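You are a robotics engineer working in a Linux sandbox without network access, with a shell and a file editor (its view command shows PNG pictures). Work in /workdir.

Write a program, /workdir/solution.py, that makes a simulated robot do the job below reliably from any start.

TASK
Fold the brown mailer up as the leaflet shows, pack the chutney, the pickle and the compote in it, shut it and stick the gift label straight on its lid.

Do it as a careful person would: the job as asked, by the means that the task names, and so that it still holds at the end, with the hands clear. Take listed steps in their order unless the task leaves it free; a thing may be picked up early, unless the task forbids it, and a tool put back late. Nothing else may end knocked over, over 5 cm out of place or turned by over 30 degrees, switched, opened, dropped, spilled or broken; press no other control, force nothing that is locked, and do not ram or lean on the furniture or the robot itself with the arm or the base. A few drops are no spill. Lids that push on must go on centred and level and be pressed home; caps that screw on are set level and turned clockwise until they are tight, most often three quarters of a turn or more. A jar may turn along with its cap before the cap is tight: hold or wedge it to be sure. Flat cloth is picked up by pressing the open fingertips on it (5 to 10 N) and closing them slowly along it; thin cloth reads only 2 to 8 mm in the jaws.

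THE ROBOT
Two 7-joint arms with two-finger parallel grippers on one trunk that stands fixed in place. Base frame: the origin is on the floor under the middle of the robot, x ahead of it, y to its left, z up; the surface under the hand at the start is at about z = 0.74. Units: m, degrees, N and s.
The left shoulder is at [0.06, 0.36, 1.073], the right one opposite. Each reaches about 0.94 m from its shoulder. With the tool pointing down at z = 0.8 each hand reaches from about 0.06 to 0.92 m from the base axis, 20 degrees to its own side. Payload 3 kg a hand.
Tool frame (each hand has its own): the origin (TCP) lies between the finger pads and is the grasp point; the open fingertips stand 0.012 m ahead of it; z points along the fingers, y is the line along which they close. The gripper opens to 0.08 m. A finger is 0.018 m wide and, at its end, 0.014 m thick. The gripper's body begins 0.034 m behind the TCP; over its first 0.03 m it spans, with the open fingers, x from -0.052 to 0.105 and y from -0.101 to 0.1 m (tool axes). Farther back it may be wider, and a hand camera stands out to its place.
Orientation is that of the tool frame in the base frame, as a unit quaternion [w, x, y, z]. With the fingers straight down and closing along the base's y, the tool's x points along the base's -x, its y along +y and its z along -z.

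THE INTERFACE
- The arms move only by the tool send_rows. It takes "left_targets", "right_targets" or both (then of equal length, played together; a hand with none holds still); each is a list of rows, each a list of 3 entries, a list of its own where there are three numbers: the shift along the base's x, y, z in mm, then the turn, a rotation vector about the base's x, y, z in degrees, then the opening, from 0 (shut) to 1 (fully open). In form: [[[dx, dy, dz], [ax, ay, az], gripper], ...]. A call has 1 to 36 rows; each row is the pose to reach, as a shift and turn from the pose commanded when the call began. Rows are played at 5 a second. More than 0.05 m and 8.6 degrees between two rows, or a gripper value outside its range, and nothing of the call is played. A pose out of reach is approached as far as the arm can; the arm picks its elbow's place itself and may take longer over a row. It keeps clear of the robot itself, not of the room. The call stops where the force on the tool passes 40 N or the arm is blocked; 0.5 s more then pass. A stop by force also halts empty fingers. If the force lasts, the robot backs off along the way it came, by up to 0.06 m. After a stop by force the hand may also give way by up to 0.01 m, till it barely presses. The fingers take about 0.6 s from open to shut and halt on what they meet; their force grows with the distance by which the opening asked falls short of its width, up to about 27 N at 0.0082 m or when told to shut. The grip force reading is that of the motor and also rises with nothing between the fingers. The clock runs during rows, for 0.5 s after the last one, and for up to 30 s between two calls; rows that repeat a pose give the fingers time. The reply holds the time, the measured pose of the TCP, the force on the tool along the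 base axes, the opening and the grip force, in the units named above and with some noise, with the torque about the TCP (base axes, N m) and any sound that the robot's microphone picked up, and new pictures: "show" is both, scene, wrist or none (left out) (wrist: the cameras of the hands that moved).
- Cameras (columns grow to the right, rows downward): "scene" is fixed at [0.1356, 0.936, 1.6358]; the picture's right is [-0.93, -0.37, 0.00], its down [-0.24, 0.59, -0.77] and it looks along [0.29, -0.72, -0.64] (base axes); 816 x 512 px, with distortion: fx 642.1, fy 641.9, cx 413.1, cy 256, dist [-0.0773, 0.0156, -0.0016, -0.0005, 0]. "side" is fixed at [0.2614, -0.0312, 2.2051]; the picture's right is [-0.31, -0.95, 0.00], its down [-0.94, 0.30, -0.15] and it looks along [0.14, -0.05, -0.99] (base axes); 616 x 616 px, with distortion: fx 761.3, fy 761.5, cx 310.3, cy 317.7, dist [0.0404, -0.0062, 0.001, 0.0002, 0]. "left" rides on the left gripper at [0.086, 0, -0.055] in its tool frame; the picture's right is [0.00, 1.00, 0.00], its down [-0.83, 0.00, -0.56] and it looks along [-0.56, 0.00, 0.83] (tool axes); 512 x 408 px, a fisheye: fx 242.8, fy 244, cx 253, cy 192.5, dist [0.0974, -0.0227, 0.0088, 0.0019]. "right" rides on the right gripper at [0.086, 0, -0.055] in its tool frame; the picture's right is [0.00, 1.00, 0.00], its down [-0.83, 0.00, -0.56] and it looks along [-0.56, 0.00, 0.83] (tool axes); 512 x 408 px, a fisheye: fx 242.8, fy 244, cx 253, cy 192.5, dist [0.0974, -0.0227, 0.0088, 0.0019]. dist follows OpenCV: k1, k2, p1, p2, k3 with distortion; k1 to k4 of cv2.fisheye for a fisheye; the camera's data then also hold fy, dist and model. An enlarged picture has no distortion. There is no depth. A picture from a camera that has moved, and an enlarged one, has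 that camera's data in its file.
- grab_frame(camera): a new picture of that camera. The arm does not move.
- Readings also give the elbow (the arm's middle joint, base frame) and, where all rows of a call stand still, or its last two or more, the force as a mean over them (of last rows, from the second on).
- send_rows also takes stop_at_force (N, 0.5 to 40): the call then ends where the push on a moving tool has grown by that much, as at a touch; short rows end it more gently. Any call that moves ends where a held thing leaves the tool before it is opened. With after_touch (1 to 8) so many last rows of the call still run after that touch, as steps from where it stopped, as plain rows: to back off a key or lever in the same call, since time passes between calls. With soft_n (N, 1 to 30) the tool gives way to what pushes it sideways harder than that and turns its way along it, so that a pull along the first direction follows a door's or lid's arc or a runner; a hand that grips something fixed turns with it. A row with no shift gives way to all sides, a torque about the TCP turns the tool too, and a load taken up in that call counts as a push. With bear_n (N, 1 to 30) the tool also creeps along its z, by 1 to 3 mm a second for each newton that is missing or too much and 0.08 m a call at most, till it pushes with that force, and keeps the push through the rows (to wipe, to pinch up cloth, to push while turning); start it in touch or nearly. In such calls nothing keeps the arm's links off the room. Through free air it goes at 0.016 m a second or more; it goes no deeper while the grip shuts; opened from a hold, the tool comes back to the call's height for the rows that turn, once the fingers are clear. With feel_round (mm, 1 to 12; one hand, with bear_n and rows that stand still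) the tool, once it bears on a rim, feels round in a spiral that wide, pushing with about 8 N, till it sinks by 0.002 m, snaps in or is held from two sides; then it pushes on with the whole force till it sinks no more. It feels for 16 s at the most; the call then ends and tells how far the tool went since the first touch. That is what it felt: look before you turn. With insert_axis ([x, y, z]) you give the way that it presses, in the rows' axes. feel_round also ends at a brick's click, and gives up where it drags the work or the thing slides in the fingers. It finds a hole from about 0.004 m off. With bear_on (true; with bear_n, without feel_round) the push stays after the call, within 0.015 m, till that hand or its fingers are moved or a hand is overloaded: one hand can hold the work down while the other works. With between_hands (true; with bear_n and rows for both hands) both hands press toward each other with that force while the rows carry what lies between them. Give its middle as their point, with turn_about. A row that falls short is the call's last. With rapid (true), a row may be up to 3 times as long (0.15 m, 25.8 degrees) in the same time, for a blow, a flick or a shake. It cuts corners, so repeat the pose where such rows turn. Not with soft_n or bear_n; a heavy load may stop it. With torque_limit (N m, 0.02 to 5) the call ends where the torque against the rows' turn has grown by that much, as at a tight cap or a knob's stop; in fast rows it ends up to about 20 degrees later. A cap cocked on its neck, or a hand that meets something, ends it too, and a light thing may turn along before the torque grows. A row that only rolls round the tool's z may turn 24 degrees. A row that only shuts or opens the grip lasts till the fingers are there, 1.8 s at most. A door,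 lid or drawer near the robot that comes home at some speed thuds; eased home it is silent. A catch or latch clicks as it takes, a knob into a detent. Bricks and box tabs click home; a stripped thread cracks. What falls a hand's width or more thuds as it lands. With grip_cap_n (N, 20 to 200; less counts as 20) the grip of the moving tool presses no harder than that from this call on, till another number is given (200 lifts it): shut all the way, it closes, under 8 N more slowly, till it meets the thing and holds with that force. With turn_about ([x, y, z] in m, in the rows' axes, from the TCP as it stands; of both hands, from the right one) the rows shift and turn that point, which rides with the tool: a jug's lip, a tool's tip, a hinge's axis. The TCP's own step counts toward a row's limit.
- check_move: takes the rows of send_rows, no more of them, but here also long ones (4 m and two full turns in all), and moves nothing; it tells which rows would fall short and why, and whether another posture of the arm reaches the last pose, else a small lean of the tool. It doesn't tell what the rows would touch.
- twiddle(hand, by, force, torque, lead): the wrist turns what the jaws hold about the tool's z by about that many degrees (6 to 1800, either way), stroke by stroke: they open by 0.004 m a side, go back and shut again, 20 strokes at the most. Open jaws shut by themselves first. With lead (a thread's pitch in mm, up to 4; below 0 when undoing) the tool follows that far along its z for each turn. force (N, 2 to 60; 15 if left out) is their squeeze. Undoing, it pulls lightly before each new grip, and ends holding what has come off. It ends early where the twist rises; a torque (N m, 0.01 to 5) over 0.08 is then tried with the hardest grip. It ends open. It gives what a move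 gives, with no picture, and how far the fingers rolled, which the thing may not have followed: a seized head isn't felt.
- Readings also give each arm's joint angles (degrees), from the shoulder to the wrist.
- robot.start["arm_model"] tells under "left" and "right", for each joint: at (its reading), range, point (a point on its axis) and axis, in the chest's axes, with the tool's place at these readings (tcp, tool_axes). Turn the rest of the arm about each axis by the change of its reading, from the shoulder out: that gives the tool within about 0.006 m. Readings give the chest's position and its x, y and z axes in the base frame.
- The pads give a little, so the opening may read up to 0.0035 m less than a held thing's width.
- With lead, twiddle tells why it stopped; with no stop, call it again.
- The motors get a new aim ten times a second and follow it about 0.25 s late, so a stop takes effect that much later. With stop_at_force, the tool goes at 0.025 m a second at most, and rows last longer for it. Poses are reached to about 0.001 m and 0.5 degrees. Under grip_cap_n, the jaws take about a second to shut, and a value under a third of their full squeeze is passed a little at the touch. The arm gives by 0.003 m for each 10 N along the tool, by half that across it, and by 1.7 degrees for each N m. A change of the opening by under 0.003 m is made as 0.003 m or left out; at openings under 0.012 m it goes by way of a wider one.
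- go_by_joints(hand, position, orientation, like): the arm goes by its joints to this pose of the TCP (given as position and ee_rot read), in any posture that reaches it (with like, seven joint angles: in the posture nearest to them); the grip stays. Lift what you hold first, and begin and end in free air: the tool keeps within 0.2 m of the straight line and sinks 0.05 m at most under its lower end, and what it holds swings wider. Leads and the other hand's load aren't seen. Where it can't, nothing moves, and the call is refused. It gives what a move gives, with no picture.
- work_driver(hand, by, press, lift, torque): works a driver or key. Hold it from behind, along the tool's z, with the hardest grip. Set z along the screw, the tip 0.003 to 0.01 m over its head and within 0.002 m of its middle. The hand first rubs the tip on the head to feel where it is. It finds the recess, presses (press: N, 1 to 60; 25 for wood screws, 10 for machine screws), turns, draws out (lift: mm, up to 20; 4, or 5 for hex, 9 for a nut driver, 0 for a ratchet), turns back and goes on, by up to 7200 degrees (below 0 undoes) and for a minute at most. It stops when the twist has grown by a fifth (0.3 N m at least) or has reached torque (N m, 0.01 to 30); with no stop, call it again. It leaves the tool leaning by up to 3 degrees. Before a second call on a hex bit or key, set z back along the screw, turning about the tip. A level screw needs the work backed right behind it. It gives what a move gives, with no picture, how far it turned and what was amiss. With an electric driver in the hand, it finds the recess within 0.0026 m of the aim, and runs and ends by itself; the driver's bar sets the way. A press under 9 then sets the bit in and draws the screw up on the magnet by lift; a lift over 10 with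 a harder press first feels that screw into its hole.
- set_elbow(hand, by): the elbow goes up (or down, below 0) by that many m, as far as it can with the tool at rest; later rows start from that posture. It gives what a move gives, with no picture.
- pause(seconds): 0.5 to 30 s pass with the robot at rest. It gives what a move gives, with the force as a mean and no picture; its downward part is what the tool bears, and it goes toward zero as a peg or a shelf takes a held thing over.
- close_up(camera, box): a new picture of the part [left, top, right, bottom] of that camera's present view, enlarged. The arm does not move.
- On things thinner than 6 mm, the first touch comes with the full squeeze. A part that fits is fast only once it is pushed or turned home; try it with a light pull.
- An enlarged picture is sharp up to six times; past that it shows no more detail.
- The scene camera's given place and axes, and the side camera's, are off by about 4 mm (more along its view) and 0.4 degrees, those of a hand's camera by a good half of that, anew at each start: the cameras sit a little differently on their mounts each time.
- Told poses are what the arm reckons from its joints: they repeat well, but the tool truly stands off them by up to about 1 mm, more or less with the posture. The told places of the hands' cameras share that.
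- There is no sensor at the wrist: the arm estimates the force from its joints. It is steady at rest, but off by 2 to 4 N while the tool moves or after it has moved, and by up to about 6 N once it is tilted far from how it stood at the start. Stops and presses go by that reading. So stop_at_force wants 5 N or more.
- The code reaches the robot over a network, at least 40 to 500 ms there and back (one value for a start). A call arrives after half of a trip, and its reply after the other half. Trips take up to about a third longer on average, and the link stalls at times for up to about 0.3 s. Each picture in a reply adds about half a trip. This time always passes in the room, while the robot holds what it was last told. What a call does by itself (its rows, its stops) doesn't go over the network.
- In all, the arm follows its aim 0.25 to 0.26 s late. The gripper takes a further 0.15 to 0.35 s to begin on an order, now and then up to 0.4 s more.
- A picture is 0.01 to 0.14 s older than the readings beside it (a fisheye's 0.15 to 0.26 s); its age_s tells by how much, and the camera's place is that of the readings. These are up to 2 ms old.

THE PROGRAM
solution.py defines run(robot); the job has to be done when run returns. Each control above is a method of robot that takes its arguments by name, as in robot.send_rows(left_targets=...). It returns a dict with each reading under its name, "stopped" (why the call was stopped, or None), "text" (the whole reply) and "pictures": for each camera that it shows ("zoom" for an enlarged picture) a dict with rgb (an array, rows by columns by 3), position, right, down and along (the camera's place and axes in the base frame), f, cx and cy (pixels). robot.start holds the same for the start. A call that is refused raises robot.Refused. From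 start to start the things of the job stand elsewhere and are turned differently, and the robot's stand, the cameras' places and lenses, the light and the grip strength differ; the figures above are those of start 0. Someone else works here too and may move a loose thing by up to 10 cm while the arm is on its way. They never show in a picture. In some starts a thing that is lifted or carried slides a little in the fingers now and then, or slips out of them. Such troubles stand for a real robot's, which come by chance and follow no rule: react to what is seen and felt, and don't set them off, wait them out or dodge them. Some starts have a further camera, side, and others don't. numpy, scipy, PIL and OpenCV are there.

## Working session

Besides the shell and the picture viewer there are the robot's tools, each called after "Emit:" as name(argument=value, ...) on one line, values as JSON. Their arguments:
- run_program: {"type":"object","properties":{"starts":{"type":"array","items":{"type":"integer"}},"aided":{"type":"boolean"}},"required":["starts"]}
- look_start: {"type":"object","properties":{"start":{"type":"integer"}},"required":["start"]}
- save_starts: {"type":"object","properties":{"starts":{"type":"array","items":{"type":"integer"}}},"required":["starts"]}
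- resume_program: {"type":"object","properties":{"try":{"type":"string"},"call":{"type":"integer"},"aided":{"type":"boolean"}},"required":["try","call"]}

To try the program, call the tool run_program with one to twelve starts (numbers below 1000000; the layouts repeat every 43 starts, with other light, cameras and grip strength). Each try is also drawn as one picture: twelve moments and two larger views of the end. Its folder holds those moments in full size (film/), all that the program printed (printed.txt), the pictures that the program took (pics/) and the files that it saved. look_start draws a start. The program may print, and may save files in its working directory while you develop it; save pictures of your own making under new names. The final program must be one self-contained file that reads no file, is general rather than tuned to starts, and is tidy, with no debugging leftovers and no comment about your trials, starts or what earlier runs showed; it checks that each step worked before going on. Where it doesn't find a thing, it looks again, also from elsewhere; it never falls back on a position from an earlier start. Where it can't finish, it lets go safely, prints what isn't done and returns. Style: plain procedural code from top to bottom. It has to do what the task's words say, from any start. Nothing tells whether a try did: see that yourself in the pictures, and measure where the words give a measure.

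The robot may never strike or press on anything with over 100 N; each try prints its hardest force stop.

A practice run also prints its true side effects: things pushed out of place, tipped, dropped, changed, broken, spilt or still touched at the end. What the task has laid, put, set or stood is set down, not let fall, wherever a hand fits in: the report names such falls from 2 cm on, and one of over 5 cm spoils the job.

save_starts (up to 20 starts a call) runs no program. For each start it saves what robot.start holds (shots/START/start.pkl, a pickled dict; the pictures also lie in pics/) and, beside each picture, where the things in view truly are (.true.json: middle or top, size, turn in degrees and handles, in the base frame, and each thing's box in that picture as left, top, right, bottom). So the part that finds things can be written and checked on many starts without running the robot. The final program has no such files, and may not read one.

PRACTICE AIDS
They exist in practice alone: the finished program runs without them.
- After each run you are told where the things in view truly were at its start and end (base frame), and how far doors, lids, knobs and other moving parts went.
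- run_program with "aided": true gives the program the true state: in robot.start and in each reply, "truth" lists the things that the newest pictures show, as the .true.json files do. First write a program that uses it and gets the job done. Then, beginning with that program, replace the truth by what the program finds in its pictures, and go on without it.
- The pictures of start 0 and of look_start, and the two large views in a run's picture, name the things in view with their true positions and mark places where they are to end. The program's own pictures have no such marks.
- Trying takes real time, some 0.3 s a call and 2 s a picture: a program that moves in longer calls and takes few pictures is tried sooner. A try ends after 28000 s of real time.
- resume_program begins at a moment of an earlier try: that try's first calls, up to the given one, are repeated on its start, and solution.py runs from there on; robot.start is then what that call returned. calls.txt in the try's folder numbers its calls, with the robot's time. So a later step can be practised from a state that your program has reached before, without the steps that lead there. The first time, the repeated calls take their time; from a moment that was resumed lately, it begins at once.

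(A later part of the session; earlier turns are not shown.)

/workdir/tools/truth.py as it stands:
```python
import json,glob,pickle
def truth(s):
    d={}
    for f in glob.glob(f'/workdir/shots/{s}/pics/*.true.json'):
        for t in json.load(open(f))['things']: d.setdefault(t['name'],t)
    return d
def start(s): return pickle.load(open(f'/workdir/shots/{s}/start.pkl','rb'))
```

```bash
cd /workdir; python3 - <<'E'
import sys; sys.path.insert(0,'tools')
from truth import *
import numpy as np, cv2
for s in (1,21,27):
    d=truth(s); m=d['brown mailer']; c=np.array(m['centre']); a=np.radians(m['yaw']+90)
    R=np.array([[np.cos(a),-np.sin(a),0],[np.sin(a),np.cos(a),0],[0,0,1]])
    L=lambda p:(R.T@(np.array(p)-c)*1000).round(1).tolist()
    print(s,m['yaw'])
    for n,t in sorted(d.items()):
        if 'pivot' in t: print('  ',n,'c',L(t['centre']),'piv',L(t['pivot']),'ax',(R.T@t['axis']).round(2),'h',[L(h) for h in t.get('handles',[])],t['shut_open'])
        else: print('  ',t)
ims=[]
for s in range(0,20):
    im=cv2.imread(f'shots/{s}/pics/000_side.png'); im=cv2.resize(im,(400,400)); cv2.putText(im,str(s),(5,25),0,1,(0,255,255),2); ims.append(im)
cv2.imwrite('view/side_all.png',np.vstack([np.hstack(ims[i*5:i*5+5]) for i in range(4)]))
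E
```

```text
1 -84.0
   {'name': 'brown mailer', 'centre': [0.453, -0.102, 0.741], 'size': [0.216, 0.133, 0.003], 'yaw': -84.0, 'tilt': 0, 'foot_top_z': [0.74, 0.743], 'box': [201, 335, 346, 457]}
   {'name': 'brown mailer inside', 'top': [0.457, -0.101, 0.743], 'size': [0.172, 0.106], 'yaw': -84.0}
   brown mailer left back ear c [100.7, 135.2, 0.0] piv [102.5, 104.9, 0.0] ax [ 1. -0.  0.] h [[96.2, 159.8, 0.0]] [90.0, 0.0]
   brown mailer left inner wall c [0.9, 219.1, 0.0] piv [1.3, 184.9, 0.0] ax [ 1. -0.  0.] h [[1.6, 245.2, 0.0]] [90.0, 0.0]
   brown mailer left lid wing c [201.9, 122.6, 0.0] piv [199.2, 96.7, 0.0] ax [ 1. -0.  0.] h [[215.7, 148.3, 0.0]] [90.0, 0.0]
   brown mailer left outer wall c [1.0, 143.7, 0.0] piv [0.3, 108.6, 0.0] ax [ 1. -0.  0.] h [] [90.0, 0.0]
   brown mailer left wall top c [0.9, 180.9, 0.0] piv [0.6, 177.9, 0.0] ax [ 1. -0.  0.] h [] [90.0, 0.0]
   brown mailer right back ear c [99.4, -135.1, 0.0] piv [101.6, -105.2, 0.0] ax [-1.  0.  0.] h [[94.8, -159.8, 0.0]] [90.0, 0.0]
   brown mailer right inner wall c [-0.8, -218.1, 0.0] piv [-1.2, -183.9, 0.0] ax [-1.  0.  0.] h [[-1.5, -244.2, 0.0]] [90.0, 0.0]
   brown mailer right outer wall c [-0.9, -142.7, 0.0] piv [-0.2, -107.6, 0.0] ax [-1.  0.  0.] h [] [90.0, 0.0]
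   brown mailer right wall top c [-0.8, -179.9, 0.0] piv [-0.5, -176.9, 0.0] ax [-1.  0.  0.] h [] [90.0, 0.0]
   {'name': 'chutney', 'centre': [0.616, 0.124, 0.762], 'size': [0.052, 0.052, 0.045], 'yaw': 13.0, 'tilt': 0, 'foot_top_z': [0.74, 0.785], 'box': [195, 234, 227, 268]}
   {'name': 'compote', 'centre': [0.764, 0.135, 0.762], 'size': [0.052, 0.052, 0.045], 'yaw': 125.0, 'tilt': 0, 'foot_top_z': [0.74, 0.785], 'box': [233, 163, 264, 199]}
   {'name': 'gift label', 'centre': [0.705, -0.357, 0.815], 'size': [0.076, 0.114, 0.0], 'yaw': -72.0, 'tilt': 0, 'foot_top_z': [0.814, 0.816], 'box': [452, 300, 510, 367]}
   {'name': 'label feeder', 'centre': [0.73, -0.349, 0.777], 'size': [0.12, 0.118, 0.075], 'yaw': -72.0, 'tilt': 0, 'foot_top_z': [0.74, 0.815], 'box': [434, 282, 525, 361]}
   {'name': 'pickle', 'centre': [0.603, 0.241, 0.762], 'size': [0.052, 0.052, 0.045], 'yaw': -97.0, 'tilt': 0, 'foot_top_z': [0.74, 0.785], 'box': [135, 208, 170, 241]}
21 -85.0
   {'name': 'brown mailer', 'centre': [0.48, -0.053, 0.741], 'size': [0.216, 0.133, 0.003], 'yaw': -85.0, 'tilt': 0, 'foot_top_z': [0.74, 0.743], 'box': [266, 335, 351, 417]}
   brown mailer back wall c [101.4, 0.2, 0.0] piv [66.3, 0.2, 0.0] ax [ 0. -1.  0.] h [] [90.0, 0.0]
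   {'name': 'brown mailer inside', 'top': [0.484, -0.053, 0.743], 'size': [0.172, 0.106], 'yaw': -85.0}
   brown mailer left inner wall c [-1.0, 217.9, 0.0] piv [-1.0, 183.8, 0.0] ax [1. 0. 0.] h [[-1.7, 244.1, 0.0]] [90.0, 0.0]
   brown mailer left wall top c [-1.2, 180.8, 0.0] piv [-1.6, 176.8, 0.0] ax [1. 0. 0.] h [] [90.0, 0.0]
   brown mailer lid c [200.9, 1.5, 0.0] piv [135.5, 0.2, 0.0] ax [ 0. -1.  0.] h [] [90.0, 0.0]
   brown mailer right back ear c [100.7, -134.3, 0.0] piv [102.3, -104.3, 0.0] ax [-1. -0.  0.] h [[97.5, -159.1, 0.0]] [90.0, 0.0]
   brown mailer right inner wall c [2.0, -218.0, 0.0] piv [1.9, -184.9, 0.0] ax [-1. -0.  0.] h [[1.6, -245.1, 0.0]] [90.0, 0.0]
   brown mailer right lid wing c [202.1, -122.1, 0.0] piv [199.4, -95.7, 0.0] ax [-1. -0.  0.] h [[217.0, -147.5, 0.0]] [90.0, 0.0]
   brown mailer right outer wall c [1.5, -143.7, 0.0] piv [0.5, -108.5, 0.0] ax [-1. -0.  0.] h [] [90.0, 0.0]
   brown mailer right wall top c [1.2, -180.8, 0.0] piv [1.5, -177.8, 0.0] ax [-1. -0.  0.] h [] [90.0, 0.0]
   {'name': 'chutney', 'centre': [0.507, 0.311, 0.762], 'size': [0.052, 0.052, 0.045], 'yaw': 38.0, 'tilt': 0, 'foot_top_z': [0.74, 0.785], 'box': [153, 294, 180, 323]}
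   {'name': 'compote', 'centre': [0.698, 0.182, 0.762], 'size': [0.052, 0.052, 0.045], 'yaw': 3.0, 'tilt': 0, 'foot_top_z': [0.74, 0.785], 'box': [241, 232, 266, 261]}
   {'name': 'gift label', 'centre': [0.69, -0.319, 0.815], 'size': [0.076, 0.114, 0.0], 'yaw': -90.0, 'tilt': 0, 'foot_top_z': [0.814, 0.816], 'box': [472, 285, 512, 349]}
   {'name': 'label feeder', 'centre': [0.716, -0.318, 0.777], 'size': [0.12, 0.118, 0.075], 'yaw': -90.0, 'tilt': 0, 'foot_top_z': [0.74, 0.815], 'box': [469, 271, 524, 343]}
   {'name': 'pickle', 'centre': [0.633, 0.313, 0.762], 'size': [0.052, 0.052, 0.045], 'yaw': -20.0, 'tilt': 0, 'foot_top_z': [0.74, 0.785], 'box': [172, 240, 200, 263]}
27 -90.0
   {'name': 'brown mailer', 'centre': [0.475, -0.078, 0.741], 'size': [0.216, 0.133, 0.003], 'yaw': -90.0, 'tilt': 0, 'foot_top_z': [0.74, 0.743], 'box': [285, 270, 413, 361]}
   brown mailer back wall c [101.0, 1.0, 0.0] piv [67.0, 1.0, 0.0] ax [ 0. -1.  0.] h [] [90.0, 0.0]
   {'name': 'brown mailer inside', 'top': [0.479, -0.078, 0.743], 'size': [0.172, 0.106], 'yaw': -90.0}
   brown mailer left back ear c [99.0, 136.0, 0.0] piv [101.0, 106.0, 0.0] ax [1. 0. 0.] h [[95.0, 160.0, 0.0]] [90.0, 0.0]
   brown mailer left front ear c [-100.0, 135.0, 0.0] piv [-102.0, 105.0, 0.0] ax [1. 0. 0.] h [[-96.0, 159.0, 0.0]] [90.0, 0.0]
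   brown mailer left inner wall c [-1.0, 219.0, 0.0] piv [-1.0, 185.0, 0.0] ax [1. 0. 0.] h [[-1.0, 245.0, 0.0]] [90.0, 0.0]
   brown mailer left lid wing c [201.0, 124.0, 0.0] piv [199.0, 98.0, 0.0] ax [1. 0. 0.] h [[215.0, 150.0, 0.0]] [90.0, 0.0]
   brown mailer left outer wall c [0.0, 143.0, 0.0] piv [0.0, 109.0, 0.0] ax [1. 0. 0.] h [] [90.0, 0.0]
   brown mailer left wall top c [-1.0, 181.0, 0.0] piv [-1.0, 178.0, 0.0] ax [1. 0. 0.] h [] [90.0, 0.0]
   brown mailer right back ear c [100.0, -134.0, 0.0] piv [102.0, -104.0, 0.0] ax [-1.  0.  0.] h [[96.0, -159.0, 0.0]] [90.0, 0.0]
   brown mailer right outer wall c [1.0, -143.0, 0.0] piv [0.0, -108.0, 0.0] ax [-1.  0.  0.] h [] [90.0, 0.0]
   brown mailer right wall top c [1.0, -180.0, 0.0] piv [1.0, -177.0, 0.0] ax [-1.  0.  0.] h [] [90.0, 0.0]
   {'name': 'chutney', 'centre': [0.361, 0.209, 0.762], 'size': [0.052, 0.052, 0.045], 'yaw': 112.0, 'tilt': 0, 'foot_top_z': [0.74, 0.785], 'box': [217, 399, 237, 426]}
   {'name': 'compote', 'centre': [0.414, 0.321, 0.762], 'size': [0.052, 0.052, 0.045], 'yaw': 88.0, 'tilt': 0, 'foot_top_z': [0.74, 0.785], 'box': [139, 387, 172, 412]}
   {'name': 'gift label', 'centre': [0.705, -0.345, 0.815], 'size': [0.076, 0.114, 0.0], 'yaw': -115.0, 'tilt': 0, 'foot_top_z': [0.814, 0.816], 'box': [438, 121, 468, 151]}
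   {'name': 'pickle', 'centre': [0.619, 0.216, 0.762], 'size': [0.052, 0.052, 0.045], 'yaw': -152.0, 'tilt': 0, 'foot_top_z': [0.74, 0.785], 'box': [186, 270, 194, 281]}
```

View /workdir/view/side_all.png

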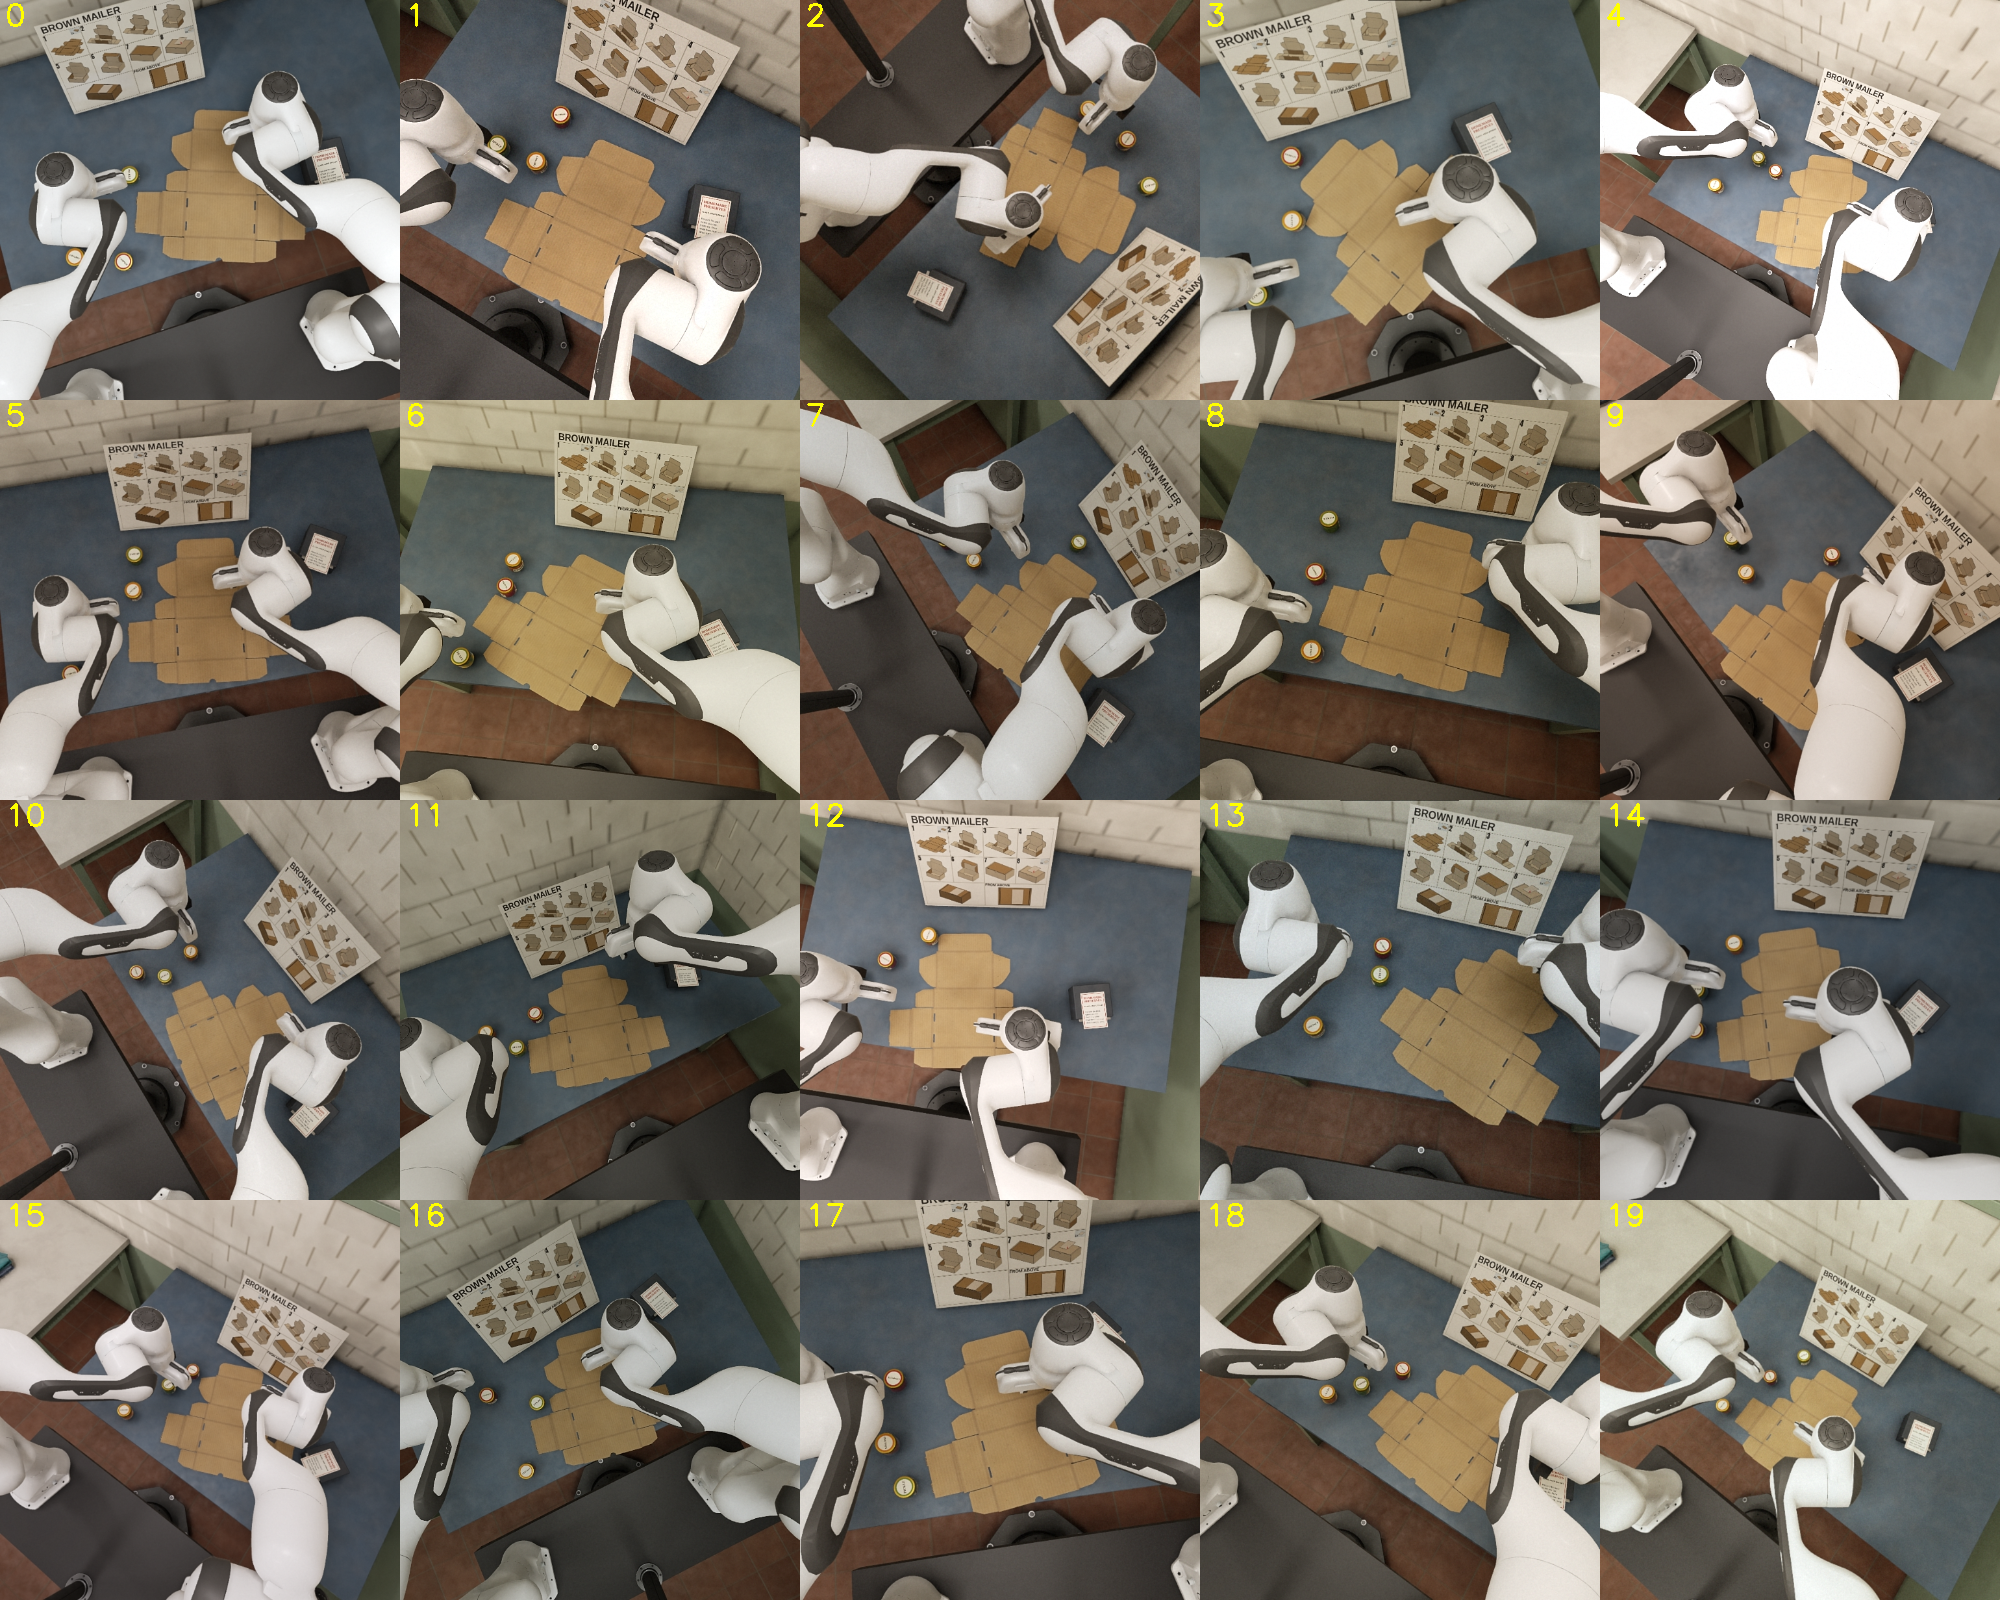

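```bash
cd /workdir; cat > solution.py <<'E'
import numpy as np, cv2, pickle
def save(n,r,c='zoom'):
    p=r['pictures'][c]; cv2.imwrite(n+'.png',p['rgb'][:,:,::-1]); pickle.dump(p,open(n+'.pkl','wb'))
def run(robot):
    print([m for m in dir(robot) if not m.startswith('_')])
    n=12
    r=robot.send_rows(left_targets=[[[-100*(i+1)/n,300*(i+1)/n,50*(i+1)/n],[0,0,0],1] for i in range(n)],right_targets=[[[-100*(i+1)/n,-400*(i+1)/n,50*(i+1)/n],[0,0,0],1] for i in range(n)],show='both')
    print(r['text'])
    r=robot.close_up(camera='side',box=[150,10,420,200]); save('leaflet',r); print(r['text'])
    r=robot.close_up(camera='side',box=[160,30,290,120]); save('leaflet1',r)
    r=robot.close_up(camera='side',box=[280,30,410,120]); save('leaflet2',r)
    r=robot.close_up(camera='side',box=[160,90,290,180]); save('leaflet3',r)
    r=robot.close_up(camera='side',box=[280,90,410,180]); save('leaflet4',r)
    r=robot.close_up(camera='side',box=[110,180,410,440]); save('blank',r)
    r=robot.close_up(camera='side',box=[390,260,510,380]); save('feeder',r)
    r=robot.grab_frame(camera='scene'); save('scene',r,'scene')
E
```

```text
(no output)
```

Emit:
run_program(starts=[12], aided=true)

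```text
start 12: the program ran to its end; ended at 5 s after 9 calls; force stops 0; side effects: none; picture: runs/004_start12/film.png
truly, at the start (base frame, m): brown mailer middle [0.461, -0.05, 0.741], turned -81.0 degrees; chutney middle [0.749, 0.117, 0.762], turned -11.0 degrees; brown mailer inside top [0.465, -0.05, 0.743], turned -81.0 degrees; pickle middle [0.563, 0.342, 0.762], turned -173.0 degrees; compote middle [0.644, 0.242, 0.762], turned -111.0 degrees; gift label middle [0.583, -0.459, 0.815], turned -76.0 degrees; brown mailer left inner wall middle [0.426, 0.165, 0.742], turned to 0.0 degrees (shut 90.0, open 0.0); brown mailer left back ear middle [0.538, 0.099, 0.742], turned to 0.0 degrees (shut 90.0, open 0.0); brown mailer left wall top middle [0.432, 0.128, 0.742], turned to 0.0 degrees (shut 90.0, open 0.0); brown mailer left outer wall middle [0.438, 0.091, 0.742], turned to 0.0 degrees (shut 90.0, open 0.0); brown mailer right wall top middle [0.491, -0.229, 0.742], turned to 0.0 degrees (shut 90.0, open 0.0); brown mailer right outer wall middle [0.485, -0.191, 0.742], turned to 0.0 degrees (shut 90.0, open 0.0); brown mailer right inner wall middle [0.497, -0.265, 0.742], turned to 0.0 degrees (shut 90.0, open 0.0); brown mailer left lid wing middle [0.64, 0.104, 0.742], turned to 0.0 degrees (shut 90.0, open 0.0); brown mailer right front ear middle [0.385, -0.2, 0.741], turned to 0.0 degrees (shut 90.0, open 0.0); brown mailer right back ear middle [0.582, -0.167, 0.742], turned to 0.0 degrees (shut 90.0, open 0.0)
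truly, at the end (base frame, m): brown mailer middle [0.461, -0.05, 0.741], turned -81.0 degrees; chutney middle [0.749, 0.117, 0.762], turned -11.0 degrees; brown mailer inside top [0.465, -0.05, 0.743], turned -81.0 degrees; pickle middle [0.563, 0.342, 0.762], turned -173.0 degrees; compote middle [0.644, 0.242, 0.762], turned -111.0 degrees; gift label middle [0.583, -0.459, 0.815], turned -76.0 degrees; label feeder middle [0.608, -0.453, 0.777], turned -76.0 degrees; brown mailer left inner wall middle [0.426, 0.165, 0.742], turned to 0.0 degrees (shut 90.0, open 0.0)
truly, parts that move: brown mailer left inner wall turns from 90 (shut) to 0 (open) degrees: 0 at the start, 0 to 0 on the way, 0 at the end; brown mailer left back ear turns from 90 (shut) to 0 (open) degrees: 0 at the start, 0 to 0 on the way, 0 at the end; brown mailer left wall top turns from 90 (shut) to 0 (open) degrees: 0 at the start, 0 to 0 on the way, 0 at the end; brown mailer left outer wall turns from 90 (shut) to 0 (open) degrees: 0 at the start, 0 to 0 on the way, 0 at the end; brown mailer right wall top turns from 90 (shut) to 0 (open) degrees: 0 at the start, 0 to 0 on the way, 0 at the end; brown mailer right outer wall turns from 90 (shut) to 0 (open) degrees: 0 at the start, 0 to 0 on the way, 0 at the end; brown mailer right inner wall turns from 90 (shut) to 0 (open) degrees: 0 at the start, 0 to 0 on the way, 0 at the end; brown mailer left lid wing turns from 90 (shut) to 0 (open) degrees: 0 at the start, 0 to 0 on the way, 0 at the end
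['Refused', 'start']
time_s: 3.2
left_position: [0.4122, 0.5024, 1.0355]
left_ee_rot: [-0.001, 0.001, 1.0, -0.001]
left_contact_force: [0.2, 0.7, -0.6]
left_torque: [0.01, -0.01, 0.05]
left_opening: 0.0801
left_grasp_force: 0.2
left_joint angles: [-7.3, -28.0, -14.4, 151.5, -8.0, 56.1, -15.7]
left_elbow: [-0.0199, 0.3701, 1.389]
right_position: [0.3694, -0.6178, 1.0743]
right_ee_rot: [0.0, 0.0, 1.0, 0.001]
right_contact_force: [-0.1, -0.2, 0.4]
right_torque: [0.06, -0.03, 0.01]
right_opening: 0.0801
right_grasp_force: 0.1
right_joint angles: [-11.3, -28.4, -26.3, 143.8, -13.7, 62.8, -28.5]
right_elbow: [-0.0312, -0.379, 1.3858]
left joints allow a turn about the tool's z of: [230.0, -190.0]
right joints allow a turn about the tool's z of: [160.0, -220.0]
chest position: [0.0001, -0.0001, 1.0731]
chest axes: [[1.0, 0.0, 0.0], [0.0, 1.0, 0.0], [0.0, 0.0, 1.0]]
2.29 times; it has an f, cx and cy of its own
```

```bash
cd /workdir; ls -R runs/004_start12; cat runs/004_start12/calls.txt
```

```text
runs/004_start12:
blank.pkl
blank.png
calls.txt
feeder.pkl
feeder.png
film
film.png
leaflet.pkl
leaflet.png
leaflet1.pkl
leaflet1.png
leaflet2.pkl
leaflet2.png
leaflet3.pkl
leaflet3.png
leaflet4.pkl
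leaflet4.png
pics
printed.txt
scene.pkl
scene.png
solution.py

runs/004_start12/film:
00_0s.png
01_0s.png
02_3s.png
03_3s.png
04_3s.png
05_3s.png
06_5s.png
07_5s.png
08_5s.png
09_5s.png
10_5s.png
11_5s.png

runs/004_start12/pics:
000_left.json
000_left.png
000_right.json
000_right.png
000_scene.json
000_scene.png
000_side.json
000_side.png
001_left.json
001_left.png
001_right.json
001_right.png
001_scene.json
001_scene.png
002_zoom.json
002_zoom.png
003_zoom.json
003_zoom.png
004_zoom.json
004_zoom.png
005_zoom.json
005_zoom.png
006_zoom.json
006_zoom.png
007_zoom.json
007_zoom.png
008_zoom.json
008_zoom.png
009_scene.json
009_scene.png
1 3.2 s send_rows
2 3.5 s close_up
3 3.7 s close_up
4 3.9 s close_up
5 4.1 s close_up
6 4.3 s close_up
7 4.6 s close_up
8 4.8 s close_up
9 5.0 s grab_frame
```

View /workdir/runs/004_start12/leaflet.png

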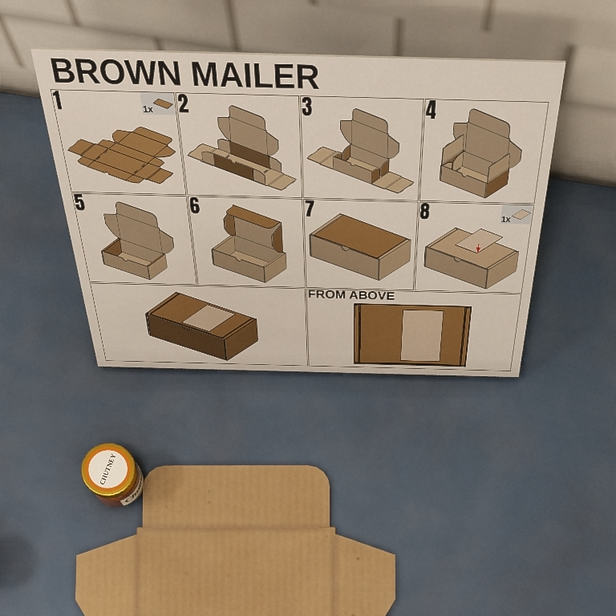

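```bash
cd /workdir/runs/004_start12; python3 -c "
import cv2,numpy as np
a=[cv2.resize(cv2.imread(f'leaflet{i}.png'),(900,900),interpolation=cv2.INTER_CUBIC) for i in (1,2,3,4)]
cv2.imwrite('/workdir/view/leaf.png',np.vstack([np.hstack(a[:2]),np.hstack(a[2:])]))
a=[cv2.resize(cv2.imread(f'{i}.png'),(1000,1000),interpolation=cv2.INTER_CUBIC) for i in ('blank','feeder')]
cv2.imwrite('/workdir/view/bf.png',np.hstack(a))
"
```

```text
(no output)
```

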